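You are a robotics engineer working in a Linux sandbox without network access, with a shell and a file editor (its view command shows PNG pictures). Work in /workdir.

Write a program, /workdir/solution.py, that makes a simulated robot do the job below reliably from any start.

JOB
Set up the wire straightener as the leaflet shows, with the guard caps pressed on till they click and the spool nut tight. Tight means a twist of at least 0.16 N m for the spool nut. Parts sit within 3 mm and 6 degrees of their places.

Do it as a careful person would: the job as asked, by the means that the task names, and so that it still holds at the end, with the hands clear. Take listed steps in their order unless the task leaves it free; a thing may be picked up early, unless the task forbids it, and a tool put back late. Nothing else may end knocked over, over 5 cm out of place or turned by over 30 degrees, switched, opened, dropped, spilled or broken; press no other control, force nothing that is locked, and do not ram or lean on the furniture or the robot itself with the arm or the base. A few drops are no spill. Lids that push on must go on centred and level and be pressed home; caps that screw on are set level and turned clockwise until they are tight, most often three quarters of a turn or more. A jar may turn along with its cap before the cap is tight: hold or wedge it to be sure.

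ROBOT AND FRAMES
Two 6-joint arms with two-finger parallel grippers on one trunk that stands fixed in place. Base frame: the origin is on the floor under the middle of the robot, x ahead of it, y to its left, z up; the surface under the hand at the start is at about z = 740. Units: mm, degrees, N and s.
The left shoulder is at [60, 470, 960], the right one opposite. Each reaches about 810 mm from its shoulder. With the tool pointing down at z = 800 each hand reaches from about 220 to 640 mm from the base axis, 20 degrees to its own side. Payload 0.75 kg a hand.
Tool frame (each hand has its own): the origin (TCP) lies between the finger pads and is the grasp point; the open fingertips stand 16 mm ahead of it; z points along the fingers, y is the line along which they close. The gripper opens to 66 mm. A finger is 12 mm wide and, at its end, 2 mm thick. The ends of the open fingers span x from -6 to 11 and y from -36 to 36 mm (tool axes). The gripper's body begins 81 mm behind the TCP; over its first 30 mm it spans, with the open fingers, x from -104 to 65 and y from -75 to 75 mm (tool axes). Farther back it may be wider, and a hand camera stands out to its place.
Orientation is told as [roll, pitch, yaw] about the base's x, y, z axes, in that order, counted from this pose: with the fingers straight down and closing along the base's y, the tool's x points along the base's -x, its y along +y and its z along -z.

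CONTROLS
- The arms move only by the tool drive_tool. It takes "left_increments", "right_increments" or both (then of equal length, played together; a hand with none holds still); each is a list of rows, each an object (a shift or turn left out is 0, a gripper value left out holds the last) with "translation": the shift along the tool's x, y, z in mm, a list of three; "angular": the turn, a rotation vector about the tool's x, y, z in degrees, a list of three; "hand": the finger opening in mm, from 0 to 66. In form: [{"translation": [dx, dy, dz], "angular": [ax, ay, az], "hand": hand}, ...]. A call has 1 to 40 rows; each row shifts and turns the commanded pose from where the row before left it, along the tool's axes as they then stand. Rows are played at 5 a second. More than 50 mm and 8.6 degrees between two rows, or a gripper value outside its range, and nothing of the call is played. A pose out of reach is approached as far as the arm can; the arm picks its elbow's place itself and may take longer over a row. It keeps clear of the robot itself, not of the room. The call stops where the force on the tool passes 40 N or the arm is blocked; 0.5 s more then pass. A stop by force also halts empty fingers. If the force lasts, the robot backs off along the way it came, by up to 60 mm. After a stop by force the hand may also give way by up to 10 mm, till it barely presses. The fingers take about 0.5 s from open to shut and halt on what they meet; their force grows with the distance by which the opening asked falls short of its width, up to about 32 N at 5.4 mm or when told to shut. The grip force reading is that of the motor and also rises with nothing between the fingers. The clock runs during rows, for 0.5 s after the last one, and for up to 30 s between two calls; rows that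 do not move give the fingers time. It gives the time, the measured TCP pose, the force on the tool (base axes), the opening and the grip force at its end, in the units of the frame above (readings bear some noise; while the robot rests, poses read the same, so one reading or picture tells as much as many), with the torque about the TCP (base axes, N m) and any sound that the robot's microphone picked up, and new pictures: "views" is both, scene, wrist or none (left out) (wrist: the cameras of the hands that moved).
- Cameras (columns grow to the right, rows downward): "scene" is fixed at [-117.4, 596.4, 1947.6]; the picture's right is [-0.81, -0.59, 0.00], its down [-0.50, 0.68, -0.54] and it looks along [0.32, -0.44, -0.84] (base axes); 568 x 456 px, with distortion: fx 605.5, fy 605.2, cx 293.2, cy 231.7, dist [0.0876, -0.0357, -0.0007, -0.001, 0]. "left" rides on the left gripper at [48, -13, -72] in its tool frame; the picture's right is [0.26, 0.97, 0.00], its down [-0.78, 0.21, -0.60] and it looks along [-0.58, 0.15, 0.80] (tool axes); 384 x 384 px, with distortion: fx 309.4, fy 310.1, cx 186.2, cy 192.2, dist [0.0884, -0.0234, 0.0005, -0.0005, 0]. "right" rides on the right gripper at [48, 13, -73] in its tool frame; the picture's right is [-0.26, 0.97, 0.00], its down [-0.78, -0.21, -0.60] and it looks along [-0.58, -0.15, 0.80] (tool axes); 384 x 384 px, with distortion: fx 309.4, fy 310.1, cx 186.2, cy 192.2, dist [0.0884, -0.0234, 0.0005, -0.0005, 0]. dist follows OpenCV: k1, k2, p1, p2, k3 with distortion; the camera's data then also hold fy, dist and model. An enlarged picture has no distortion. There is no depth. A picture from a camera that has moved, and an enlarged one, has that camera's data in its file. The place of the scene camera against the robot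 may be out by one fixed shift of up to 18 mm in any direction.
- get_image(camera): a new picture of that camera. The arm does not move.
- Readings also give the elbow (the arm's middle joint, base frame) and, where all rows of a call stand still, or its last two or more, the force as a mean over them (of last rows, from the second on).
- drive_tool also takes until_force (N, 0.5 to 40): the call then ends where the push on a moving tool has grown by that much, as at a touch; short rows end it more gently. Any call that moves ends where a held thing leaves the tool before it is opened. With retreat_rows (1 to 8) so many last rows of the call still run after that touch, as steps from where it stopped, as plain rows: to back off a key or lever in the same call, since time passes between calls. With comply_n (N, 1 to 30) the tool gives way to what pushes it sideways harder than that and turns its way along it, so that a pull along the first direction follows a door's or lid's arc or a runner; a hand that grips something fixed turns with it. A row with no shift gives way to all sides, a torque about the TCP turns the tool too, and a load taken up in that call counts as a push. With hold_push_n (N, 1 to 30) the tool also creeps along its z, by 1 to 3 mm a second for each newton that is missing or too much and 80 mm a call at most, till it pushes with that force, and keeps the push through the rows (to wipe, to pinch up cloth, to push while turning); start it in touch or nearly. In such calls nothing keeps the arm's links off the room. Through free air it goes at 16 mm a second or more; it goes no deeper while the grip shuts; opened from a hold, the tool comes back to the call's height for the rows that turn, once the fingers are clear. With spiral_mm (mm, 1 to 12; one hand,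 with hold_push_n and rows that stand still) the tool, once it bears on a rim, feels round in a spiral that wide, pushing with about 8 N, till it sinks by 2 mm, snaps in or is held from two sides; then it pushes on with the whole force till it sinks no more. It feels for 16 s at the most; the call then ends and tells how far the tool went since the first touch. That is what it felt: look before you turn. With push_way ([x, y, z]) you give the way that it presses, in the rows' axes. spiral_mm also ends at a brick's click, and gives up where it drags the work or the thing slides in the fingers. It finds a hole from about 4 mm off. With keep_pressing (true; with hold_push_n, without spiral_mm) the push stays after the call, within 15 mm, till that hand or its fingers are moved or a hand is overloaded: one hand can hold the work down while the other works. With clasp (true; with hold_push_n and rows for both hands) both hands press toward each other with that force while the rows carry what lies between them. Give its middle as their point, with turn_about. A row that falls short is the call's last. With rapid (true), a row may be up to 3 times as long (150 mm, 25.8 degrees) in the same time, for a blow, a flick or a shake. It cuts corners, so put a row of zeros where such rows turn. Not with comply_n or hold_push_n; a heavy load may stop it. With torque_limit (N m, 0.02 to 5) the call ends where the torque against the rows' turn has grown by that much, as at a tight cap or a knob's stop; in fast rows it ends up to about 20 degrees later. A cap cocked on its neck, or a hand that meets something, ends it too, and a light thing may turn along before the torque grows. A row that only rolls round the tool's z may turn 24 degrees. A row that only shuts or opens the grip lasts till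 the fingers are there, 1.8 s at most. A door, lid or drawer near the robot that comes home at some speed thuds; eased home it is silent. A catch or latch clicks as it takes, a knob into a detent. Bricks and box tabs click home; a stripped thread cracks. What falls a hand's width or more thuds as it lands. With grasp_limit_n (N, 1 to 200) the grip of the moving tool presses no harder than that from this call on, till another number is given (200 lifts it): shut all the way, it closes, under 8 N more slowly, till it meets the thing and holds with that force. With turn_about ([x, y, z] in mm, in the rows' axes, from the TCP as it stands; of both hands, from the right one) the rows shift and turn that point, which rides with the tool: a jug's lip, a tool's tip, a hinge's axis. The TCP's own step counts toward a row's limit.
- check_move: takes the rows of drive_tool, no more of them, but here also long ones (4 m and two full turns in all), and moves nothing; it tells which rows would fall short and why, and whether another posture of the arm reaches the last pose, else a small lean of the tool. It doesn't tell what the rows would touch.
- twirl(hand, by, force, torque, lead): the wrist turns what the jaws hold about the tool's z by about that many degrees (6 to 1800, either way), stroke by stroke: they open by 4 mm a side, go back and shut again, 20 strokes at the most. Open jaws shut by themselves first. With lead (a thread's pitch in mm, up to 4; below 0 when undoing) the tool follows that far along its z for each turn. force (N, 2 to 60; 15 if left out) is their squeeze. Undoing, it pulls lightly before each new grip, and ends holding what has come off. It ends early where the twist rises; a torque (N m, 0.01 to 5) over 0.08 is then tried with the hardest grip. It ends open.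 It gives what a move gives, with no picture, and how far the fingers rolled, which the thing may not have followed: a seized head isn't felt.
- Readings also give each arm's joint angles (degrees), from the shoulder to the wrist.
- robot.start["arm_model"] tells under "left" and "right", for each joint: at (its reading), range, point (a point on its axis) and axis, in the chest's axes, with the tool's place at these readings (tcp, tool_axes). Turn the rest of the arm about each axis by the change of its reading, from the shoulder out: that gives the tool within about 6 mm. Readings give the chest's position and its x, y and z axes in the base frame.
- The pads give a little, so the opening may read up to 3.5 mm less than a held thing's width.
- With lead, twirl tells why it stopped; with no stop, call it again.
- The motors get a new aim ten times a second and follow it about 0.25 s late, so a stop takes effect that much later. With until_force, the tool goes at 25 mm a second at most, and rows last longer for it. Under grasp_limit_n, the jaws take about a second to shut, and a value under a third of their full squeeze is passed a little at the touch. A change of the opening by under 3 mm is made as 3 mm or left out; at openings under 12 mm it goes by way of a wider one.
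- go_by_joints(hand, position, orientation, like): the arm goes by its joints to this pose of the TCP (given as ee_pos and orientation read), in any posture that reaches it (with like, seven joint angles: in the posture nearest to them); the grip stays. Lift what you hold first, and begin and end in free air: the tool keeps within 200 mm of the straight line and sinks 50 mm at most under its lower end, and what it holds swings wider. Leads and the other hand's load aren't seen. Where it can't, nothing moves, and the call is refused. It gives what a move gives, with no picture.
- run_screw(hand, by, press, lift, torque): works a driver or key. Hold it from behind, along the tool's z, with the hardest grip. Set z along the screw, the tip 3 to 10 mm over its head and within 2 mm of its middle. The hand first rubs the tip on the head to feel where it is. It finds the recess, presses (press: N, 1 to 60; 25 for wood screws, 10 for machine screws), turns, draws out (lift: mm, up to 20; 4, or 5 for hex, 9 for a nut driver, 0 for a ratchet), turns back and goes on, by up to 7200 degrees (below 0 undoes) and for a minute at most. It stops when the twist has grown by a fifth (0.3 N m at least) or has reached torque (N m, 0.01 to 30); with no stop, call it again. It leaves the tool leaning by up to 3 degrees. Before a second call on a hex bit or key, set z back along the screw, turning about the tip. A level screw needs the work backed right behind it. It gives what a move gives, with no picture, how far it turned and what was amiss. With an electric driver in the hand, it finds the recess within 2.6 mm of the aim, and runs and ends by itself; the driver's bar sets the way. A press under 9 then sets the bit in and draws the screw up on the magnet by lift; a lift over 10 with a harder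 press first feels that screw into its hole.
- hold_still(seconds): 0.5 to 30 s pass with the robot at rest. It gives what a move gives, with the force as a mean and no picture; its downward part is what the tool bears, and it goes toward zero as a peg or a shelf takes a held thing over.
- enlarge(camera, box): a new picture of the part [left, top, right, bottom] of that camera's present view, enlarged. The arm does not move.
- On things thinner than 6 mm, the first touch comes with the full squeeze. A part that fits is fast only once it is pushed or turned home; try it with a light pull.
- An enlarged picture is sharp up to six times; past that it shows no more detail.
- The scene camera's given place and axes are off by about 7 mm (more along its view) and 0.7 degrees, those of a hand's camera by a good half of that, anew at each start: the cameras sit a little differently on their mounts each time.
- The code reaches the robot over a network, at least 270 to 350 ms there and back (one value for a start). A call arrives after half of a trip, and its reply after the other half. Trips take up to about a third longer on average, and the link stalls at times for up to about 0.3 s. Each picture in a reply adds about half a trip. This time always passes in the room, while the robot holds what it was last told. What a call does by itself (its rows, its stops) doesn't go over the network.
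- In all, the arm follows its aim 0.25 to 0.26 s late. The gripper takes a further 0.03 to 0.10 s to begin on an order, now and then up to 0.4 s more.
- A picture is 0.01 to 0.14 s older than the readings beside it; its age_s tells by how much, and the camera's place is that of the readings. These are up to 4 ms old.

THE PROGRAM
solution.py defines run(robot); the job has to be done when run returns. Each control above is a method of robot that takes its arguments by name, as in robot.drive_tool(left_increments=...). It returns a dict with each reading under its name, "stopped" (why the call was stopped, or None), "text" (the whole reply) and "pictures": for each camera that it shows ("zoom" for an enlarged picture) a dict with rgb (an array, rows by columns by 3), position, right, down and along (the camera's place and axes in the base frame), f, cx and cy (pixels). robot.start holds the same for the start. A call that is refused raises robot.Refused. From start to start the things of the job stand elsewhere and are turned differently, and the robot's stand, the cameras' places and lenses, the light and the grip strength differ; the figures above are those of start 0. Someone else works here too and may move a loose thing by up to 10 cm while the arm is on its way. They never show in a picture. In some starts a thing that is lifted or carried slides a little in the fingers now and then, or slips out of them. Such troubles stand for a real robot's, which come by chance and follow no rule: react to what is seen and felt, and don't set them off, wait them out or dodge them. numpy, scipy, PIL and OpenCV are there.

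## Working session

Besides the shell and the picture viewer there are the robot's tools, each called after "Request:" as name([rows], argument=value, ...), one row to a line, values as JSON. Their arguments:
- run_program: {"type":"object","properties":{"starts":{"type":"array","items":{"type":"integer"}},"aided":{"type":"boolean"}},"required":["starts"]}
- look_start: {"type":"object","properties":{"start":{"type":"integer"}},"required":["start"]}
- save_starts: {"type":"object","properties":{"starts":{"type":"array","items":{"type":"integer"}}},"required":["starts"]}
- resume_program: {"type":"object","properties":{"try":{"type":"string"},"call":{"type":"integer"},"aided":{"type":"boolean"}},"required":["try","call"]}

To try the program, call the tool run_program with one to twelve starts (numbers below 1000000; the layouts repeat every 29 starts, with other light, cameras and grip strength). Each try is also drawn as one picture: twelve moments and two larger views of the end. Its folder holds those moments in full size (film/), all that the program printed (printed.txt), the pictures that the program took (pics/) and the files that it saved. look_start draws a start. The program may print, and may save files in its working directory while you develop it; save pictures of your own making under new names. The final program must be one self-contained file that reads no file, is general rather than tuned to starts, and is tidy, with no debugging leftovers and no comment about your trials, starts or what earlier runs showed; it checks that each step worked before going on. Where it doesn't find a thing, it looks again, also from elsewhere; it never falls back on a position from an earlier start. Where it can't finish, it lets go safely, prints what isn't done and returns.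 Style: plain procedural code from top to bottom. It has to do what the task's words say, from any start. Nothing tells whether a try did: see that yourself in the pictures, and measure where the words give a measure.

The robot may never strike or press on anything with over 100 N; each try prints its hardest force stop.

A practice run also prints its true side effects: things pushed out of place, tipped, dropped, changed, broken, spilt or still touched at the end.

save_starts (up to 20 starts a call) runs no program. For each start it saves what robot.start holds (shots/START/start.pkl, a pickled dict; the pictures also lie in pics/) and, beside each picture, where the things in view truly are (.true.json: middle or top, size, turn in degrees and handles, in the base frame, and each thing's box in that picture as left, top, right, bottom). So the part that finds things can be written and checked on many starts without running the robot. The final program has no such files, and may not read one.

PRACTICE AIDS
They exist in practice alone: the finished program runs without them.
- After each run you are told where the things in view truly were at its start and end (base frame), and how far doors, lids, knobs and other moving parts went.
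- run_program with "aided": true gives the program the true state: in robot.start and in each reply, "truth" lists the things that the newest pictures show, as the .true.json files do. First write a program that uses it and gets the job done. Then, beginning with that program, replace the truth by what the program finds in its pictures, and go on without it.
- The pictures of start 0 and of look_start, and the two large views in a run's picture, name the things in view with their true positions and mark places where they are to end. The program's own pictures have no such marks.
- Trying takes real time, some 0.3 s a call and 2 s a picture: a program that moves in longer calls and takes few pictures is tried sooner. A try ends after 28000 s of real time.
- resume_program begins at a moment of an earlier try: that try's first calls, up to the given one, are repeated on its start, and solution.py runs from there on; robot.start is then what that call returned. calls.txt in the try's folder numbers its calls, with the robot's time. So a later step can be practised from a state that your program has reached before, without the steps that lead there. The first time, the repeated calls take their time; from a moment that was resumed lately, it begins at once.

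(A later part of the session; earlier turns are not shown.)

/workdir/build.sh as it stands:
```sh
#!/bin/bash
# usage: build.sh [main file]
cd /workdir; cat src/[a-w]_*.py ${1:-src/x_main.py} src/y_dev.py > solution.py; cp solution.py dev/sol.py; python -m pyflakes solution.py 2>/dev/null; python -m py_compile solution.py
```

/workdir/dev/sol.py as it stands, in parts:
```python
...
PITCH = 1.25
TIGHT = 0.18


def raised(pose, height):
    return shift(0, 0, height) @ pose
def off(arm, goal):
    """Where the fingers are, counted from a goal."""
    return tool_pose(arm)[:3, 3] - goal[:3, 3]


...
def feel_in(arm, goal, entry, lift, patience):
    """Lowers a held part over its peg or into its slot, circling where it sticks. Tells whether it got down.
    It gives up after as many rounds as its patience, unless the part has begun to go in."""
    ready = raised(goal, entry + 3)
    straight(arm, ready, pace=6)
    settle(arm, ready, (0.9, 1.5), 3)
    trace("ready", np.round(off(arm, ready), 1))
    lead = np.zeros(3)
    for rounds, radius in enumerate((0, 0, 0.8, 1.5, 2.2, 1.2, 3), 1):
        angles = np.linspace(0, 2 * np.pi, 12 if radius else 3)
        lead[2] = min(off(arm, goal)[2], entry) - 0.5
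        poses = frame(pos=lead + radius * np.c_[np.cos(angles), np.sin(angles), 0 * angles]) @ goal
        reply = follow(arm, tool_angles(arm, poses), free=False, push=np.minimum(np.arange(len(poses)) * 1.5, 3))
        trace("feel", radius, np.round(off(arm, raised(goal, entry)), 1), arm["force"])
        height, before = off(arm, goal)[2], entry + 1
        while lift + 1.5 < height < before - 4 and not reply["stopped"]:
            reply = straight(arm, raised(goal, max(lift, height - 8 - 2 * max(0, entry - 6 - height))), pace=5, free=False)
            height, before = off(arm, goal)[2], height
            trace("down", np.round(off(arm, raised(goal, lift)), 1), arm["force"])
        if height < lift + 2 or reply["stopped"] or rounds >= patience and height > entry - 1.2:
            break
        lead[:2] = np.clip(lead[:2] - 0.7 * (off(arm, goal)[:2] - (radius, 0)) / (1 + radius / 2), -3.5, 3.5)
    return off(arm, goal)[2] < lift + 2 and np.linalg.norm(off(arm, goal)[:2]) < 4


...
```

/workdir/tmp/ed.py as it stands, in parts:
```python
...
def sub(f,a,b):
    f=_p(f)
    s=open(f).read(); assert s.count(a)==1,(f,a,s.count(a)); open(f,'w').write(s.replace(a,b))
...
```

```bash
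cd /workdir; cat src/a_geom.py src/d_arm.py src/x_main.py src/y_dev.py src/g_plan.py
```

```text
"""Sets up the wire straightener: guides, rollers, guard, caps, brake ring, spool and nut.

Units are mm, N and radians. A pose is a 4 x 4 matrix in the robot's base frame unless told otherwise.
"""
import re

import cv2
import numpy as np
from scipy.optimize import least_squares
from scipy.spatial import ConvexHull
from scipy.spatial.transform import Rotation

DEG = np.pi / 180
UP = np.array([0.0, 0.0, 1.0])
TABLE, BOARD, PLATE, RAILS = 740.0, 749.0, 758.0, 761.0

ARMS = {}
SCENE = {}


# ---------------------------------------------------------------- geometry

def unit(v):
    v = np.asarray(v, float)
    return v / (np.linalg.norm(v, axis=-1, keepdims=True) + 1e-12)


def frame(rot=np.eye(3), pos=(0, 0, 0)):
    pos = np.asarray(pos, float)
    out = np.zeros(np.broadcast_shapes(rot.shape[:-2], pos.shape[:-1]) + (4, 4))
    out[..., :3, :3], out[..., :3, 3], out[..., 3, 3] = rot, pos, 1
    return out


def shift(x, y, z):
    return frame(pos=(x, y, z))


def spin(axis, angle):
    """Poses that turn about the x, y or z axis (0, 1, 2) by one angle or an array of them."""
    out = np.zeros(np.shape(angle) + (4, 4))
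    i, j = (axis + 1) % 3, (axis + 2) % 3
    out[..., axis, axis] = out[..., 3, 3] = 1
    out[..., i, i] = out[..., j, j] = np.cos(angle)
    out[..., j, i], out[..., i, j] = np.sin(angle), -np.sin(angle)
    return out


def turn(vec):
    return cv2.Rodrigues(np.asarray(vec, float))[0]


def inv(pose):
    return np.linalg.inv(pose)


def carry(pose, pts):
    """Points given in the frame of a pose, or of each of an array of poses, in the outer frame."""
    return np.asarray(pts, float) @ np.swapaxes(pose[..., :3, :3], -1, -2) + (pose[:3, 3] if pose.ndim == 2 else pose[:, None, :3, 3])


def nudge(pose, step):
    """The pose after a shift and a rotation vector along its own axes."""
    return pose @ frame(turn(step[3:]), step[:3])


def gap(a, b):
    """The step that nudges pose a to pose b."""
    rel = inv(a) @ b
    return np.r_[rel[:3, 3], Rotation.from_matrix(rel[:3, :3]).as_rotvec()]


def heading(vec):
    return np.arctan2(vec[..., 1], vec[..., 0])


def slant(pose):
    """The angle between a pose's z axis and the vertical."""
    return np.arccos(np.clip(pose[..., 2, 2], -1, 1))


def flat_pose(x, y, z, yaw):
    return shift(x, y, z) @ spin(2, yaw)


def levelled(base):
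    """A fitted pose of the base, set level on the table."""
    return flat_pose(base[0, 3], base[1, 3], PLATE, heading(base[:, 0]))


def hand_pose(yaw, tilt):
    """The tool at the origin, fingers down and tilted toward the yaw's direction."""
    return spin(2, yaw) @ spin(1, np.pi - tilt)


# ---------------------------------------------------------------- moving the arms
# Joint angles are counted about the axes z, y, y, z, y, z of the upright arm. The true angles are those read plus
# the arm's "offset"; "bend" is what is left between the flange and the fingers.

UPPER_ARM, UPPER_LEAN, FOREARM, HAND = 305.85, 11.23 * DEG, 300.0, 199.8
JOINT_LOW = np.array([-170, -21, 41, -150, 12, -168]) * DEG
JOINT_HIGH = np.array([170, 67, 165, 150, 121, 168]) * DEG
JOINT_STIFFNESS = np.array([43, 265, 227, 10.4, 37.2, 10.4]) * 1000
SWING, CRUISE = 71 * DEG, 862.0


def flange_pose(arm, q):
    q = np.moveaxis(q, -1, 0)
    upper = shift(*arm["shoulder"]) @ spin(2, q[0]) @ spin(1, q[1] + UPPER_LEAN) @ shift(0, 0, UPPER_ARM)
    wrist = upper @ spin(1, q[2] - UPPER_LEAN) @ shift(0, 0, FOREARM)
    return wrist @ spin(2, q[3]) @ spin(1, q[4]) @ spin(2, q[5]) @ shift(0, 0, HAND)


def flange_angles(arm, pose):
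    """The elbow-up joint angles for one pose or an array of them; out of reach, the elbow is straight."""
    wrist = pose[..., :3, 3] - HAND * pose[..., :3, 2] - arm["shoulder"]
    elbow = np.arccos(np.clip(((wrist ** 2).sum(-1) - UPPER_ARM ** 2 - FOREARM ** 2) / (2 * UPPER_ARM * FOREARM), -1, 1))
    upper = (np.arctan2(np.hypot(wrist[..., 0], wrist[..., 1]), wrist[..., 2])
             - np.arctan2(FOREARM * np.sin(elbow), UPPER_ARM + FOREARM * np.cos(elbow)))
    rest = spin(1, -upper - elbow) @ spin(2, -heading(wrist)) @ pose
    return np.stack([heading(wrist), upper - UPPER_LEAN, elbow + UPPER_LEAN, heading(rest[..., 2]), slant(rest),
                     np.arctan2(rest[..., 2, 1], -rest[..., 2, 0])], -1)


def tool_pose(arm, q=None):
    """Where the fingers truly are at these joint readings, or at the present ones."""
    return flange_pose(arm, (arm["q"] if q is None else q) + arm["offset"]) @ arm["bend"]


def tool_angles(arm, pose):
    return flange_angles(arm, pose @ inv(arm["bend"])) - arm["offset"]


def reachable(arm, pose):
    q = tool_angles(arm, pose)
    clear_of_trunk = q[..., 0] * arm["side"] > -SWING
    return ((q > JOINT_LOW) & (q < JOINT_HIGH)).all(-1) & (q[..., 2] + arm["offset"][2] > JOINT_LOW[2]) & clear_of_trunk


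def take_readings(reply):
    for hand, arm in ARMS.items():
        if hand + "_ee_pos" in reply:
            rot = Rotation.from_euler("xyz", reply[hand + "_orientation"], degrees=True).as_matrix()
            arm["read"] = frame(rot, reply[hand + "_ee_pos"]) @ spin(1, np.pi)
            arm["q"] = flange_angles(arm, arm["read"])
            arm["width"] = reply[hand + "_gripper_width"]
            arm["force"] = np.array(reply[hand + "_wrist_force"])


def call(control, **options):
    reply = getattr(SCENE["robot"], control)(**options)
    take_readings(reply)
    SCENE["sounds"] += re.findall("snap|click|pop", str(reply.get("heard")))
    return reply


def joint_lag(arm, q, sense):
    """How far the command has to lead each joint: its sag, and its friction against the sense (-1 to 1) of its move."""
    lever = UPPER_ARM * np.sin(q[1] + UPPER_LEAN) + FOREARM * np.sin(q[1] + q[2])
    friction = np.array([0.13, 0.35 + 0.0011 * lever, 0.22, 0.16, 0.2, 0.17])
    return arm["sag"] + (np.array([0, -0.0026 * lever, -0.4, 0, 0, 0]) + sense * friction) * DEG


def play(arm, commands, opening=None, **options):
    """Drives the arm through commanded poses. After a stop the command is only roughly known."""
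    rows, reply = [], None
    for command in commands:
        step = gap(arm["command"], command)
        for left in range(int(max(np.linalg.norm(step[:3]) / 48, np.linalg.norm(step[3:]) / (8.3 * DEG))) + 1, 0, -1):
            step = gap(arm["command"], command) / left
            arm["command"] = nudge(arm["command"], step)
            rows.append({"translation": step[:3].tolist(), "angular": (step[3:] / DEG).tolist()})
            if opening is not None:
                rows[-1]["hand"] = float(np.clip(opening, 0, 66))
    for first in range(0, len(rows), 40):
        reply = call("drive_tool", **{arm["hand"] + "_increments": rows[first:first + 40]}, **options)
        if "out of reach" in reply["text"]:
            reply = dict(reply, stopped="out of reach")
        if reply["stopped"]:
            lose_command(arm)
            break
    return reply


def lose_command(arm):
    arm.update(command=arm["read"], known=False, sense=np.zeros(6))


def regain_command(arm):
    """Gives the arm an absolute command where it is, so that the steps that follow add up to known poses."""
    arm["sag"] = np.zeros(6)
    command = flange_pose(arm, arm["q"] + joint_lag(arm, arm["q"], 0))
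    angles = Rotation.from_matrix((command @ spin(1, np.pi))[:3, :3]).as_euler("xyz", degrees=True)
    like = np.insert(arm["q"] / DEG * (arm["side"] * -1.0) ** np.array([1, 0, 0, 1, 0, 1]), 2, 0)
    try:
        call("go_by_joints", hand=arm["hand"], position=command[:3, 3].tolist(), orientation=angles.tolist(), like=like.tolist())
    except SCENE["robot"].Refused:
        trace("REFUSED")
        return
    arm.update(command=command, known=True, sense=np.zeros(6))


def follow(arm, path, opening=None, free=True, push=0, **options):
    """Leads the joints along a path of readings, pushing straight down with a force for each of them.
    In free air, what is left of the lag is learned from the result."""
    commands, last = [], arm["q"]
    for q, force in zip(path, np.broadcast_to(push, len(path))):
        arm["sense"] = np.clip(arm["sense"] + (q - last) / (0.12 * DEG), -1, 1)
        levers = (tool_pose(arm, q)[2, 3] - tool_pose(arm, q + 0.001 * np.eye(6))[:, 2, 3]) / 0.001
        commands.append(q + joint_lag(arm, q, arm["sense"]) + force * levers / JOINT_STIFFNESS)
        last = q
    reply = play(arm, flange_pose(arm, np.array(commands)), opening, **options)
    if free and not reply["stopped"]:
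        arm["sag"] = np.clip(arm["sag"] + np.clip(0.6 * (last - arm["q"]), -0.6 * DEG, 0.6 * DEG), -1.2 * DEG, 1.2 * DEG)
        arm["known"] &= np.linalg.norm(tool_pose(arm)[:3, 3] - tool_pose(arm, last)[:3, 3]) < 12 and np.abs(arm["sag"]).max() < 1.1 * DEG
    return reply


def eased(n):
    """Fractions of a move, row by row, that start and end gently."""
    part = np.arange(1, n + 1) / n
    return (part + (1 - np.cos(np.pi * part)) / 2) / 2


def straight(arm, goal, pace=20, opening=None, **options):
    """Moves the fingers in a straight line, by about pace mm a row."""
    start = tool_pose(arm)
    step = gap(start, goal)
    n = int(max(np.linalg.norm(step[:3]) / pace, np.linalg.norm(step[3:]) / (5 * DEG))) + 1
    return follow(arm, tool_angles(arm, np.array([nudge(start, step * part) for part in eased(n)])), opening, **options)


def settle(arm, goal, within, tries=4):
    """Corrects the fingers' place until they are this near to the goal, level and in height."""
    for _ in range(tries):
        miss = goal[:3, 3] - tool_pose(arm)[:3, 3]
        if np.hypot(miss[0], miss[1]) < within[0] and abs(miss[2]) < within[1]:
            return
        straight(arm, goal)


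def set_fingers(arm, opening, rows=1, **options):
    return play(arm, [arm["command"]] * rows, opening, **options)


def travel(arm, goal, opening=None):
    """Goes to a pose by the joints, with the fingers above everything on the table for the way across."""
    start, end = arm["q"], tool_angles(arm, goal)
    here = tool_pose(arm)
    far = np.linalg.norm(goal[:2, 3] - here[:2, 3]) + 150 * np.linalg.norm(gap(here, goal)[3:])
    part = np.linspace(0, 1, 60)
    poses = tool_pose(arm, start + np.outer(part, end - start))
    floor = min(CRUISE, max(here[2, 3], goal[2, 3]) + far / 2)
    poses[:, 2, 3] = np.maximum(poses[:, 2, 3], floor)
    poses[1:-1] = [within_reach(arm, pose) for pose in poses[1:-1]]
    poses = np.concatenate([frame(here[:3, :3], np.linspace(here[:3, 3], poses[0, :3, 3], 15)), poses,
                            frame(goal[:3, :3], np.linspace(poses[-1, :3, 3], goal[:3, 3], 15))])
    path = tool_angles(arm, poses)
    path[:, 5] = np.unwrap(path[:, 5])
    path[0], path[-1] = start, end
    moves = np.diff(tool_pose(arm, path)[:, :3, 3], axis=0)
    length = np.r_[0, np.cumsum(np.maximum(np.linalg.norm(moves, axis=1) / 30, np.abs(np.diff(path, axis=0)).max(1) / (6 * DEG)) + 1e-6)]
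    marks = eased(int(length[-1]) + 1) * length[-1]
    reply = follow(arm, np.stack([np.interp(marks, length, joint) for joint in path.T], -1), opening)
    if reply["stopped"] in (None, "out of reach"):
        if not arm["known"]:
            regain_command(arm)
        if 6 < np.linalg.norm(gap(tool_pose(arm), goal)[:3]) < 25:
            straight(arm, goal)
    return np.linalg.norm(gap(tool_pose(arm), goal)[:3]) < 8


def within_reach(arm, pose):
    """A pose drawn in toward the shoulder as far as the elbow and the tall things in the room need,
    or pushed out till the elbow no longer stands out behind."""
    inward = unit((arm["shoulder"] - pose[:3, 3]) * (1, 1, 0))
    poses = frame(pose[:3, :3], pose[:3, 3] + np.outer(np.r_[0:150:5, -10:-200:-10], inward))
    q = tool_angles(arm, poses)
    bent = (q[:, 2] + min(0, arm["offset"][2]) > JOINT_LOW[2] - 3 * DEG) & (q[:, 1] > JOINT_LOW[1])
    tall = [one for one in SCENE["fixtures"] if one[6] > 800 and level_gap(pose[:3, 3], [one]) < 200]
    return poses[np.argmax(2 * bent + (headroom(poses, 66, tall) > 3))]


def snap(arm, middle=None, radius=None, fingers=True):
    """A picture from the hand's camera: all of its view, or enlarged round a ball. The fingers count as covered."""
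    camera = tool_pose(arm) @ arm["mount"]
    box = [0, 0, 384, 384]
    if middle is not None:
        seen = carry(inv(camera), middle)
        half = np.clip(arm["f"] * radius / max(seen[2], 20), 32, 192)
        corner = np.clip(pixels(arm, seen) - half, 0, 384 - 2 * half)
        box = [int(v) for v in (*corner, *(np.floor(corner) + int(2 * half)))]
    zoom = call("enlarge", camera=arm["hand"], box=box)["pictures"]["zoom"]
    pic = picture(zoom["rgb"] * arm["balance"], zoom["f"], (zoom["cx"], zoom["cy"]), camera)
    for side in (1, -1) if fingers else ():
        cover(pic, carry(tool_pose(arm), finger_corners(arm["width"], side, -48)), 1 + pic["f"] / 150)
    return pic


# ---------------------------------------------------------------- the job

STEPS = ([("guide", shift(x, y, 0)) for x, y in SLOTS]
         + [("brass roller", shift(x, y, 21.8)) for x, y in BACK_PINS] + [("nylon roller", shift(x, y, 21.8)) for x, y in FRONT_PINS]
         + [("guard", shift(32, 0, 35.2))] + [("cap", shift(x, y, 46.2)) for x, y in POSTS]
         + [(kind, shift(*SPINDLE, z)) for kind, z in (("ring", 5), ("spool", 27), ("nut", 52))])


def assemble(robot, steps):
    """Does the leaflet's steps in order and strikes each off the list once it is done. Tells whether the nut ended tight."""
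    wake(robot)
    if not learn_arms() or not survey():
        print("The base or the boards with the parts were not found.")
        return False
    draw_base_near()
    # The farther slot comes first: the nearer one may be needed to pass its guide from hand to hand.
    steps[:2] = sorted(steps[:2], key=lambda step: -np.linalg.norm((SCENE["base"] @ step[1])[:3, 3] - ARMS["left"]["shoulder"]))
    while steps:
        trace("=====", steps[0][0], steps[0][1][:3, 3])
        part = install(*steps[0])
        if part is None:
            trace("FAILED")
            return False
        del steps[0]
    return tighten(part)


def withdraw():
    """Sets down what a hand still holds and takes both hands out of the way."""
    if SCENE["load"]:
        put_aside(*SCENE["load"])
    for arm in ARMS.values():
        park(arm)


def run(robot):
    steps, tight = list(STEPS), False
    try:
        tight = assemble(robot, steps)
    except robot.Refused as refusal:
        print("Stopped by a refused command:", refusal)
    try:
        withdraw()
    except robot.Refused as refusal:
        print("The hands could not be withdrawn:", refusal)
    undone = [kind + " not fitted" for kind, _ in steps] + ["spool nut not tight"] * (not tight)
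    trace("END", undone)
    print("Not done: " + ", ".join(undone) + "." if undone else "The wire straightener is set up.")


# ---- DEV
import pickle, time, traceback, os
LOG = []
_tf = open("trace.txt", "w") if __name__ != "sol" else __import__("sys").stdout
def trace(*a, end="\n"):
    print("[%d %.0f]" % (len(LOG), _clock[0]), *a, file=_tf, flush=True, end=end)
_clock = [0]
_call = call
TRUTH = {}
def call(control, **options):
    reply = _call(control, **options)
    _clock[0] = reply.get("clock", _clock[0])
    if "truth" in reply: TRUTH["now"] = reply["truth"]
    LOG.append((control, options, {k: v for k, v in reply.items() if k != "pictures"},
                {h: {k: np.copy(a[k]) for k in ("q", "sag", "sense", "offset", "bend", "command") if k in a} for h, a in ARMS.items()}))
    if reply.get("stopped"): trace("STOPPED", control, reply["stopped"][:90])
    if "out of reach" in reply["text"]: trace("SHORT", reply["text"].split("out of reach")[1][38:130].split("\n")[0])
    if reply.get("heard"): trace("HEARD", reply["heard"])
    return reply
_snap = snap
PICS = []
def snap(arm, *a, **k):
    pic = _snap(arm, *a, **k)
    pic["id"] = len(PICS)
    PICS.append({"call": len(LOG), "hand": arm["hand"], "rgb": np.uint8(np.clip(pic["rgb"], 0, 255)), "f": pic["f"], "c": pic["c"], "camera": pic["camera"], "tool": tool_pose(arm),
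                 "width": arm["width"], "base": SCENE["base"], "fits": [], "truth": TRUTH.get("now"), "free": pic["free"]})
    return pic
_fit = fit
def fit(views, *a, **k):
    r = _fit(views, *a, **k)
    for pic, model in views:
        if "id" in pic:
            seen = inv(pic["camera"]) @ r["pose"]
            keep, uv, _ = view_edges(pic, seen, model(inv(seen)[:3, 3]))
            PICS[pic["id"]]["fits"].append((r["score"], r["pose"], np.float32(uv[keep])))
    return r
_run = run
def run(robot):
    np.set_printoptions(precision=2, suppress=True, linewidth=200)
    t = time.time()
    try:
        _run(robot)
    except Exception:
        traceback.print_exc(file=_tf); print(traceback.format_exc()[-300:])
    finally:
        for p in PICS: p["free"] = np.packbits(p["free"])
        pickle.dump({"log": LOG, "pics": PICS, "arms": ARMS, "scene": {k: v for k, v in SCENE.items() if k != "robot"}}, open("log.pkl", "wb"))
        trace("real", round(time.time() - t))


# ---------------------------------------------------------------- planning how to carry a part
# A grip is the tool's pose in a part's frame: one of the part's symmetries, then a hold.
# Costs add up the risks of a carry: a straight elbow, little room, a steep tilt, a shallow hold.

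PAD = 2.75
FINGER_GAP = 3.5
# how far above its seat a part meets its peg or slot, and the heights to which it may be lowered before it is let go, pressed or turned
ENTRY = {"guide": (11, [0]), "brass roller": (17.9, [0, 4, 8]), "nylon roller": (17.9, [0, 4, 8]), "guard": (16, [0, 4]),
         "cap": (10, [3]), "ring": (59, [0, 10, 20, 32]), "spool": (49, [0, 10, 20]), "nut": (15, [10])}


def symmetries(kind):
    turns = spin(2, np.arange(0, 360, 12 if kind in LATHES else 180) * DEG)
    return np.concatenate([turns, spin(0, np.pi) @ turns]) if kind in EITHER_WAY_UP else turns


def holds(kind):
    """The holds on a part, with its width and a cost for each. Where the hand leans, the depth is that of the higher finger."""
    _, _, _, width, height = SIZES[kind]
    if kind == "guard":
        places = [(shift(x, 0, -(width / 2 + FINGER_GAP) * np.tan(abs(lean) * DEG)), lean, width, abs(x) / 25 + abs(lean) / 4)
                  for x in (-36, -18, 0, 18, 36) for lean in (-9, -6, -3, 0, 3, 6, 9)]
    elif kind == "guide":
        places = [(shift(0, 0, height) @ spin(2, np.pi / 2), 0, 8, 0), (shift(0, 0, height), 0, width, 0.3)]
    else:
        places = [(shift(0, 0, height), 0, width, 0)]
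    tilts = np.arange(-180, 180, 6) if kind != "guard" else np.arange(-36, 37, 6)
    depths = ((-1.5, 4), (1.5, 2.5), (4, 0.7), (7.5, 0))[kind != "guide":]
    options = [(place @ spin(0, lean * DEG) @ hand_pose(0, tilt * DEG) @ shift(-PAD, 0, depth - 16.3), across, cost + shallow)
               for place, lean, across, cost in places for tilt in tilts for depth, shallow in depths]
    return [np.array(column) for column in zip(*options)]


def grip_costs(arm, part, pose, rise, options, tilt=40):
    """What each hold costs on a part at this pose, with room to rise from there, and the best symmetry for it."""
    frames, widths, own = options
    poses = pose @ symmetries(part["kind"])[:, None] @ frames
    costs = np.full(poses.shape[:2], np.inf)
    usable = poses[..., 2, 2] < -0.55
    usable[usable] = reachable(arm, poses[usable]) & reachable(arm, shift(0, 0, rise) @ poses[usable])
    blocks = [one for one in obstacles(part) if level_gap(pose[:3, 3], [one]) < (260 if one[6] > 800 else 150)]
    for width in np.unique(widths):
        use = usable & (widths == width)
        if use.any():
            q = tool_angles(arm, poses[use]) / DEG
            spare = headroom(poses[use], min(66, width + 2 * FINGER_GAP), blocks)
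            costs[use] = (np.where(spare > 0, 4 / (1 + np.abs(spare)), np.inf) + np.maximum(0, (64 - q[:, 2]) / 14) ** 2
                          + ((np.pi - slant(poses[use])) / (tilt * DEG)) ** 2 + (q[:, 3] / 60) ** 2 + (q[:, 5] / 150) ** 2
                          + np.minimum(1, np.abs(q - arm["q"] / DEG).max(1) / 20))
    return costs.min(0) + own / 2, costs.argmin(0)


def grounded(part):
    """A loose part's pose, moved up or down onto what it lies on, unless something holds it higher."""
    above = floor_gap(part["kind"], part["pose"])
    above -= (RAILS - BOARD) * (part["kind"] == "guard" and above > 5)
    return shift(0, 0, -above * (above < 8 and (part["kind"] != "guide" or above > -7))) @ part["pose"]


def free_spots(part):
    """A few places on the bare table with room for a part: some between the arms, some near the part."""
    spots = SCENE["spots"]
    spots = spots[level_gap(spots, obstacles(part)).min(1) > SIZES[part["kind"]][0] + 22]
    far = np.linalg.norm(spots[:, None] - [arm["shoulder"] for arm in ARMS.values()], axis=2)
    chosen = []
    for rank in (far.max(1), np.abs(far.min(1) - 500) + np.linalg.norm(spots - part["pose"][:3, 3], axis=1) / 3):
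        for _ in range(min(4, len(spots))):
            chosen.append(spots[np.argmin(rank + sum(999 * (np.linalg.norm(spots - spot, axis=1) < 55) for spot in chosen))])
    return chosen


def stopovers(part):
    """Poses in which a part can be set down on the table, to be taken again in another way or by the other hand."""
    kind, lean = part["kind"], slant(part["pose"])
    yaws = np.arange(0, 180 if kind in EITHER_WAY_UP + ("guard",) else 360, 60) * DEG
    rots = list(spin(2, yaws[:3])) if kind == "guide" else [np.eye(4)] * (kind in LATHES)
    if kind in ("guard", "guide") or 0.6 < lean < (2.1 if kind in EITHER_WAY_UP else 4):
        rots += list(spin(2, yaws) @ spin(1, {"guard": 0, "guide": np.pi / 2}.get(kind, min(lean, np.pi / 2))))
    return [resting(kind, rot, spot) for spot in free_spots(part) for rot in rots]


def plan(part, seat, doubt):
    """The first carry on the cheapest way to a seat, or None. Doubt shuffles the costs, to try other holds."""
    kind, base = part["kind"], SCENE["base"]
    options = holds(kind)
    entry, lifts = ENTRY[kind]
    stations = [{"pose": grounded(part), "seat": None, "lift": 0}] + [{"pose": base @ seat, "seat": seat, "lift": lift} for lift in lifts]
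    goals = np.arange(1, len(stations))
    for more in (False, True):
        if more:
            slots = [shift(x, y, 0) for x, y in SLOTS if kind == "guide" and not taken(shift(x, y, 0), part)]
            stations += [{"pose": base @ slot, "seat": slot, "lift": 0} for slot in slots]
            stations += [{"pose": pose, "seat": None, "lift": 0} for pose in stopovers(part)]
        for station in stations:
            if "costs" not in station:
                rise, tilt = (30, 40) if station["seat"] is None else (entry + 15 - station["lift"], 16 if kind == "cap" else 32)
                both = [grip_costs(arm, part, shift(0, 0, station["lift"]) @ station["pose"], rise, options, tilt) for arm in ARMS.values()]
                station["costs"], station["turns"] = (np.concatenate(column) for column in zip(*both))
                wobbly = kind == "guide" and station["seat"] is None and station is not stations[0] and station["pose"][2, 2] > 0.9
                station["costs"] += max(0, station["lift"] - lifts[0]) / (entry / 2) + 12 * wobbly + doubt
        costs = np.array([station["costs"] for station in stations])
        steps = 3 + np.array([(row + costs).min(1) for row in costs])
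        left = np.where(np.isin(np.arange(len(stations)), goals), 0, np.inf)
        for _ in range(3):
            left = np.minimum(left, (steps + left).min(1))
        stop = 1 + np.argmin((steps[0] + left)[1:])
        if steps[0, stop] + left[stop] < costs[0].min() + costs[goals].min() + 9:
            break
    total = steps[0, stop] + left[stop]
    if np.isinf(total):
        return None
    choice = np.argmin(costs[0] + costs[stop])
    hand, hold = divmod(choice, len(options[0]))
    grip, put = (symmetries(kind)[stations[k]["turns"][choice]] @ options[0][hold] for k in (0, stop))
    return dict(stations[stop], arm=list(ARMS.values())[hand], grip=grip, put=put, width=options[1][hold], cost=total)


def taken(seat, part):
    """Whether another part is on this seat."""
    return any(other is not part and other["seat"] is not None and np.allclose(other["seat"], seat) for other in SCENE["parts"])
```

```bash
cd /workdir; cat src/i_base.py src/c_models.py; cat tmp/ed.py; cat tmp/stat.py
```

```text
# ---------------------------------------------------------------- drawing the base within reach
# An arm can slide the base only toward its own shoulder or away from it, and only with leverage; a push needs more of it.

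HANDLES = np.array([(*SPINDLE, 24), (*POSTS[1], 24), (*BACK_PINS[2], 23)])
FRICTION_RADIUS = 125.0


def reach_cost(bases):
    """How hard the seats are to reach with the base at each of these poses. Guides and guard can only be held in a few planes,
    and the posts are in the way of some. It helps if one hand reaches both slots, so that a guide can change hands in one."""
    def spans(wrists):
        ways = [(carry(bases, wrists) - arm["shoulder"]) * (1, -arm["side"], 1) for arm in ARMS.values()]
        return [(np.linalg.norm(way, axis=2) + 900 * np.maximum(0, heading(way) + 2 * DEG - SWING)).min(1) for way in ways]

    guide = hand_pose(np.array([[0], [90], [180], [270]]) * DEG, np.array([0, 24, 36, 48]) * DEG)[..., :3, 2].reshape(-1, 3)
    guard = (spin(0, np.array([[-5], [5]]) * DEG) @ hand_pose(0, np.array([-30, 0, 30]) * DEG))[..., :3, 2].reshape(-1, 3)
    slots = np.array([spans((x, y, 18) - HAND * guide[guide[:, 0] * np.sign(x) < 0.5]) for x, y in SLOTS])
    beyond = [(np.min(spans([(*place, HAND)]), 0) - 600) / (30 if place == SPINDLE else 50) for place in SLOTS + POSTS + [SPINDLE]]
    beyond += [(span - 535) / 19 for span in slots.min(1)]
    beyond += [np.minimum((slots.max(0).min(0) - np.maximum(535, slots.min(1).max(0))) / 19, 2.2)]
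    beyond += [(spans((32, 0, 45) - HAND * guard)[1] - 560) / 19]
    return (np.maximum(beyond, 0) ** 2).sum(0)


def base_room(bases):
    """The least distance between the base's outline at each of these poses and the things round it."""
    outline = carry(bases, np.vstack(box_edges(0, 0, 0, 160, 45, ANY, 18))[:, :3])
    things = floors()[:2] + SCENE["fixtures"] + [part_block(part) for part in SCENE["parts"] if part["seat"] is None]
    room = outline[..., 0].min(1) - min(board[0, 3] for board in SCENE["boards"]) + 255
    return np.min([room] + [level_gap(outline, [one]).min((1, 2)) for one in things if level_gap(SCENE["base"][:3, 3], [one]) < 300], 0)


def slides(bases, room, leverage):
    """Where bases get to when a hand pulls or pushes a peg: the arm, the peg, the poses, and the effort of getting to each."""
    for arm in ARMS.values():
        for handle in HANDLES:
            for step, count, least in ((18, 5, leverage), (-20, 2, leverage + 0.25)):
                poses, effort = bases, 0
                for _ in range(count):
                    peg = carry(poses, [handle])[:, 0]
                    way = (arm["shoulder"] - peg) * (1, 1, 0)
                    lever = np.cross(peg - poses[:, :3, 3], unit(way))[:, 2] / FRICTION_RADIUS
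                    move, far = step / (1 + lever ** 2), np.linalg.norm(way, axis=1) - min(step, 0)
                    poses = frame(pos=unit(way) * move[:, None]) @ poses @ spin(2, move * lever / FRICTION_RADIUS)
                    possible = (far < 732) & (np.abs(lever) > least) & (base_room(poses) > room)
                    effort = np.maximum(effort, np.where(possible, 1.5 + (step < 0) + np.maximum(far - 708, 0) / 2.5, np.inf))
                    yield arm, handle, poses, effort


def best_slide(first, leverage):
    """The first of a few slides that make the seats much easier to reach and keep the base near its first pose; or None."""
    def cost(bases):
        moved = inv(first) @ bases
        strayed = np.array([np.linalg.norm(moved[:, :2, 3], axis=1) / 45, np.abs(heading(moved[:, :, 0])) / (27 * DEG)])
        hard = reach_cost(bases)
        return hard + 2 * np.maximum(hard - 5, 0) + (strayed + np.maximum(strayed - 1, 0)).sum(0)

    bases = SCENE["base"][None]
    room = min(12, base_room(first[None])[0] - 1, max(4, base_room(bases)[0] - 1))
    best, least, routes = None, cost(bases)[0], [(None, 1.0)]
    trace("cost", least, end=" ")
    for _ in range(16 * (least > 3)):
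        ends = {}
        for arm, handle, poses, more in slides(bases, room, leverage):
            fine = np.isfinite(more)
            for k, total in zip(np.flatnonzero(fine), cost(poses[fine])):
                slide, effort = routes[k][0] or (arm, handle, poses[k]), routes[k][1] + more[k]
                cell = (*np.round(poses[k, :2, 3] / 20), round(heading(poses[k, :, 0]) / (7 * DEG)))
                if cell not in ends or total + effort < ends[cell][0]:
                    ends[cell] = total + effort, poses[k], (slide, effort)
                if total + effort < least:
                    best, least, bp = slide, total + effort, poses[k]
        ends = [end for end in ends.values() if end[2][1] + 2 < least]
        if not ends:
            break
        _, bases, routes = zip(*ends)
        bases = np.array(bases)
    trace("better place", best is not None and (round(least, 1), np.round(gap(first, best[2]) / np.r_[1, 1, 1, DEG, DEG, DEG]), np.round(gap(first, bp) / np.r_[1, 1, 1, DEG, DEG, DEG])))
    return best


def drag_base(arm, handle, target):
    """Takes the base by a post or by the spindle and slides it along the table. Tells whether it came along."""
    place = carry(SCENE["base"], handle)
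    step = carry(target, handle) - place
    peg = {"kind": "peg", "pose": flat_pose(*place, heading(step))}
    # A finger behind the peg holds it better than friction does.
    yaws, tilts = (np.ravel(grid) * DEG for grid in np.meshgrid(np.arange(0, 180, 15), np.arange(-52, 53, 4)))
    options = hand_pose(yaws, tilts) @ shift(-PAD, 0, -8.8), np.full(len(yaws), 18), 5 * np.cos(yaws) ** 2
    costs, turns = grip_costs(arm, peg, peg["pose"], 40, options)
    grips = peg["pose"] @ symmetries("peg")[turns] @ options[0]
    costs[~reachable(arm, shift(*step) @ grips)] = np.inf
    grip = grips[np.argmin(costs)]
    trace("drag", arm["hand"], handle, step, '%.1f' % costs.min(), 'tilt', round(180 - slant(grip) / DEG), 'yaw', round(yaws[np.argmin(costs)] / DEG), 'q2', round(tool_angles(arm, grip)[2] / DEG))
    if np.isinf(costs.min()) or not travel(take_turn(arm), raised(grip, 45), 26):
        return False
    settle(arm, raised(grip, 45), (1.5, 3), 2)
    straight(arm, grip, pace=6, free=False)
    set_fingers(arm, 0, 2)
    held, goal, lead = arm["width"] > 6, shift(*step) @ grip, np.zeros(3)
    inward = unit((arm["shoulder"] - goal[:3, 3]) * (1, 1, 0))
    # Lifting the peg a little eases a push. A pull does that by itself.
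    lift = 12 * (step @ inward < 0)
    for _ in range(2 * held):
        reply = straight(arm, shift(*lead) @ goal, pace=2.5, free=False, push=-lift)
        trace("dragged", np.round(off(arm, goal), 1), arm["force"], arm["width"])
        lead = -inward * np.clip(off(arm, goal) @ inward, -15, 15)
        if reply["stopped"] or np.linalg.norm(lead) < 4:
            break
    straight(arm, tool_pose(arm), free=False)
    let_go(arm, 26, 45)
    found = find_base(arm)
    if found:
        move_base(levelled(found["pose"]))
    return (carry(SCENE["base"], handle) - place) @ step > step @ step / 4


def draw_base_near():
    """Slides the base a little where some of its seats are at the edge of the arms' reach."""
    first = SCENE["base"]
    misses = 0
    for _ in range(24):
        slide = best_slide(first, 0.42 + 0.04 * misses) if misses < 7 else None
        if slide is None:
            break
        misses += not drag_base(*slide)


# ---------------------------------------------------------------- the parts, the base and the hand
# Turned parts have their origin in the middle and z along the bore. A guide has it at its shoulder, x across its faces.
# The base has its origin in the middle of the plate's top, x away from the spindle and y away from the label.

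ROLLER = [(4.2, -9), (10.6, -9), (11, -8.6), (11, -1.16), (10, 0), (11, 1.16), (11, 8.6), (10.6, 9), (4.2, 9)], (1, 3, 5, 7)
LATHES = {
    "brass roller": ROLLER,
    "nylon roller": ROLLER,
    "cap": ([(4, -8), (9, -8), (9, 5.6), (8.3, 7.3), (7, 8), (0, 8)], (1, 4)),
    "ring": ([(5.55, -5), (20, -5), (20, 5), (5.55, 5)], (1, 2)),
    "spool": ([(5.65, -17), (26.64, -17), (27, -16.64), (27, -14.25), (25.2, -14.25), (25.2, 14.25), (27, 14.25),
               (27, 16.64), (26.64, 17), (5.65, 17)], (1, 8)),
    "nut": ([(4.3, -8), (8.5, -8), (8.5, -2.25), (14.2, -2.25), (14.2, 8), (4.3, 8)], (1, 3, 4)),
}
GUIDE_OUTLINE = [(9 * np.cos(a), 24 + 9 * np.sin(a)) for a in np.arange(0, 181, 15) * DEG] + [(-9, 0), (9, 0)]
SLOTS = [(-72, 0), (142.8, 0)]
BACK_PINS = [(-12, 10.5), (32, 10.5), (76, 10.5)]
FRONT_PINS = [(10, -10.5), (54, -10.5)]
POSTS = [(-40, 18), (104, -18)]
SPINDLE = (-125, 0)
# radius round the z axis, lowest and highest z, width in the grip, height of the grip
SIZES = {"brass roller": (11, -9, 9, 22, 0), "nylon roller": (11, -9, 9, 22, 0), "cap": (9, -8, 8, 18, 2), "ring": (20, -5, 5, 40, 0),
         "spool": (27, -17, 17, 54, 4), "nut": (14.2, -8, 8, 28.4, 3), "guide": (9, -11, 33, 18, 18), "guard": (88, -3, 3, 56, 0)}
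EITHER_WAY_UP = ("brass roller", "nylon roller", "ring", "spool")
# x, y, radius of the shoulder, its height, radius of the tip, its height
PEGS = ([(*p, 7, 12.8, 2.9, 30.7) for p in BACK_PINS + FRONT_PINS] + [(*p, 7, 32.2, 2.4, 48.2) for p in POSTS]
        + [(*SPINDLE, 0, 0, 2.85, 59)])


def guide_edges(eye):
    order = [1, 2, 0]
    eye = eye[order]
    rows = prism_edges(GUIDE_OUTLINE, 4, eye, 1.3, (-0.6, -0.5, 1))
    if abs(unit(eye)[2]) > 0.3:
        rows.append(circle_edge((0, 22, 4 * np.sign(eye[2])), 4.5, 24, (1, 0, 0)))
    rows = np.vstack(rows)
    rows[:, :9] = rows[:, :9].reshape(-1, 3, 3)[:, :, np.argsort(order)].reshape(-1, 9)
    return rows


def guard_edges(eye):
    rows = prism_edges([(84, 28), (-84, 28), (-84, -28), (84, -28)], 3, eye, 2.5, (1, -0.6, -0.4))
    return np.vstack(rows + [circle_edge((72 * sign, -18 * sign, 3), 4.15, 24, ANY, 0.3) for sign in (1, -1)])


def part_model(kind):
    if kind in LATHES:
        return lambda eye: lathe_edges(*LATHES[kind], eye)
    return guide_edges if kind == "guide" else guard_edges


def part_points(kind):
    """Points on the outside of a part that span it."""
    if kind in LATHES:
        return np.vstack([circle_edge((0, 0, z), r, 16, ANY)[:, :3] for r, z in LATHES[kind][0][1:-1]])
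    if kind == "guard":
        return np.array([(x, y, z) for x in np.linspace(-84, 84, 9) for y in (-28, 28) for z in (-3, 3)])
    return np.array([(x, y, z) for x in (-4, 4) for y, z in GUIDE_OUTLINE] + [(x, y, -11) for x in (-2.5, 2.5) for y in (-6, 6)])


def base_edges(eye):
    """The edges of the base that the parts on it leave in view, and those of the guard once it is on."""
    steel = (1, 0.3, 0.5)
    rows = box_edges(0, 0, 0, 160, 45, (-1, 0.3, 0), 3)
    for side in rows:
        if (eye - side[0, :3]) @ side[0, 6:9] > 0:
            side[:, 9:] = (0, 1, 1, 0.3)
    rows += box_edges(10, -36, 0, 50.2, 5.65, steel, 3)
    for x, y in SLOTS:
        rows += box_edges(x, y, 0, 2.75, 6.3, (0, -1, -1), 1.8)
    seated = [(part["kind"], inv(SCENE["base"]) @ part["pose"]) for part in SCENE["parts"] if part["seat"] is not None]
    drums = [(*pose[:2, 3], SIZES[kind][0] + 2, pose[2, 3] + SIZES[kind][1] - 2, pose[2, 3] + SIZES[kind][2] + 2) for kind, pose in seated if kind != "guard"]
    for x, y, wide, shoulder, narrow, tip in PEGS:
        rows.append(circle_edge((x, y, tip), narrow, 12, steel))
        drums.append((x, y, narrow + 2, shoulder, tip - 0.5))
        if wide:
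            rows.append(circle_edge((x, y, shoulder), wide, 24, steel))
            drums.append((x, y, wide + 0.6, 0, shoulder - 0.5))
    rows = np.vstack(rows)
    for pose in [pose for kind, pose in seated if kind == "guard"]:
        ray = eye - rows[:, :3]
        through = carry(inv(pose), rows[:, :3] + ray * (pose[2, 3] - rows[:, 2:3]) / ray[:, 2:])
        guard = guard_edges(carry(inv(pose), eye))[:-48]
        guard[:, :9] = np.hstack([carry(pose, guard[:, :3]), guard[:, 3:6] @ pose[:3, :3].T, guard[:, 6:9] @ pose[:3, :3].T])
        rows = np.vstack([rows[(rows[:, 2] > 32) | (np.abs(through[:, :2]) > (91, 35)).any(1)], guard])
    return rows[~hidden(rows[:, :3], eye, drums)]


def finger_corners(opening, side, back):
    """The corners of one finger in the tool's frame, from its tip to z = back."""
    tip = np.array([(-2.2, 0, 16.3), (7.7, 0, 16.3), (7.7, 1.7, 16.3), (-2.2, 1.7, 16.3)])
    root = np.array([(-16.5, 3.9, -24), (15.6, 3.9, -24), (15.6, 19.7, -24), (-16.5, 11, -24)])
    return (np.vstack([tip, tip + (root - tip) * (16.3 - back) / 40.3]) + (0, opening / 2, 0)) * (1, side, 1)


def finger_model(opening):
    def edges(eye):
        rows = []
        for side in (1, -1):
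            pts = finger_corners(opening, side, -24)
            hull = ConvexHull((pts - eye)[:, :2] / (pts - eye)[:, 2:]).vertices
            for a, b in zip(hull, np.roll(hull, 1)):
                if min(a, b) < 4:
                    out = unit((pts[a] + pts[b]) / 2 - 0.7 * pts[:4].mean(0) - 0.3 * pts[4:].mean(0))
                    rows.append(line_edge(pts[a], pts[b], out, (-1, -1, -1), 1.4))
        return np.vstack(rows)
    return edges


def hand_points(opening):
    """Points on the fingers, the camera, the gripper's body and the wrist, in the tool's frame."""
    pts = []
    for side in (1, -1):
        for back in (16.3, 11, 5, -3, -12, -24, -40, -60):
            corners = finger_corners(opening, side, back)[4:]
            pts += [corners, (corners[2:3] + corners[3:]) / 2]
    for xs, half, z in (((30, 66), 32, -64), ((-25, 25), 75, -81), ((-104, -65), 45, -97), ((-135, -45, 60), 50, -150), ((-55, 55), 55, -210)):
        pts.append([(x, y, z) for x in xs for y in np.linspace(-half, half, 5)])
    return np.vstack(pts)
import re
def _p(f): return f if "/" in f else "/workdir/src/"+f+".py"
def sub(f,a,b):
    f=_p(f)
    s=open(f).read(); assert s.count(a)==1,(f,a,s.count(a)); open(f,'w').write(s.replace(a,b))
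def setfn(f,name,new):
    f=_p(f)
    s=open(f).read(); m=re.search(r'^def %s\(.*?(?=^\S|\Z)'%name,s[s.index('def %s('%name):].replace('\ndef','\ndef'),re.S|re.M) 
    i=s.index('def %s('%name); m=re.search(r'\n\n\n(?=\S)',s[i:]); j=i+m.start()+1 if m else len(s)
    open(f,'w').write(s[:i]+new.strip('\n')+'\n'+s[j:] if new else s[:i]+s[j+2:])
import glob,re,sys,collections
for r in sys.argv[1:]:
  for d in sorted(glob.glob('/workdir/runs/%s_*'%r)):
    L=open(d+'/trace.txt').read().split('=====')
    out=[]
    for seg in L[1:]:
        k=seg.split('[')[0].strip(); 
        n=dict(ready=seg.count('ready'),aside=seg.count('put aside'),scan=len(re.findall(r'\] scan',seg)),stop=seg.count('40 N'),unw=seg.count('UNWORK'),nop=seg.count('NO PLAN'),short=seg.count('SHORT'),
               plans=seg.count('] plan'),badex=sum(float(x)<0.76 for x in re.findall(r'examine \d+ [a-z ]+ (-?[\d.]+)',seg)),badheld=sum(float(x)<=0.5 for x in re.findall(r'held \d+ (-?[\d.]+)',seg)),miss=seg.count('MISSED'),
               thud=seg.count('thud'),ref=seg.count('REFUSED'))
        s=' '.join('%s%d'%(a,b) for a,b in n.items() if b>{'ready':1+(k=='guide'),'plans':2,'scan':99}.get(a,0))
        if s: out.append(k[:5]+':'+s)
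    print(d[-12:].split('/')[-1], 'L%d'%(int(d.split('start')[1])%29),' | '.join(out))
```

```bash
cd /workdir; cat > tmp/e1.py <<'EOF'
import sys; sys.path.insert(0,'/workdir/tmp')
from ed import *
sub('h_act','''        if height < lift + 2 or reply["stopped"] or''','''        if height < max(lift + 2, entry - THREADED) or reply["stopped"] or''')
sub('h_act','''    return off(arm, goal)[2] < lift + 2 and np.linalg.norm(off(arm, goal)[:2]) < 4
''','''    return height < entry - THREADED or height < lift + 2 and np.linalg.norm(off(arm, goal)[:2]) < 4
''')
sub('h_act','''TIGHT = 0.18
''','''TIGHT = 0.18
# A part that is this far down the spindle slides the rest of the way by itself.
THREADED = 25
''')
EOF
./py tmp/e1.py; ./build.sh; python - <<'EOF'
for L in (5,3,26,25,7,17,24,8,11,22,18,4):
    print(L,[s for s in range(203,300) if s%29==L])
EOF
```

```text
5 [208, 237, 266, 295]
3 [206, 235, 264, 293]
26 [229, 258, 287]
25 [228, 257, 286]
7 [210, 239, 268, 297]
17 [220, 249, 278]
24 [227, 256, 285]
8 [211, 240, 269, 298]
11 [214, 243, 272]
22 [225, 254, 283]
18 [221, 250, 279]
4 [207, 236, 265, 294]
```

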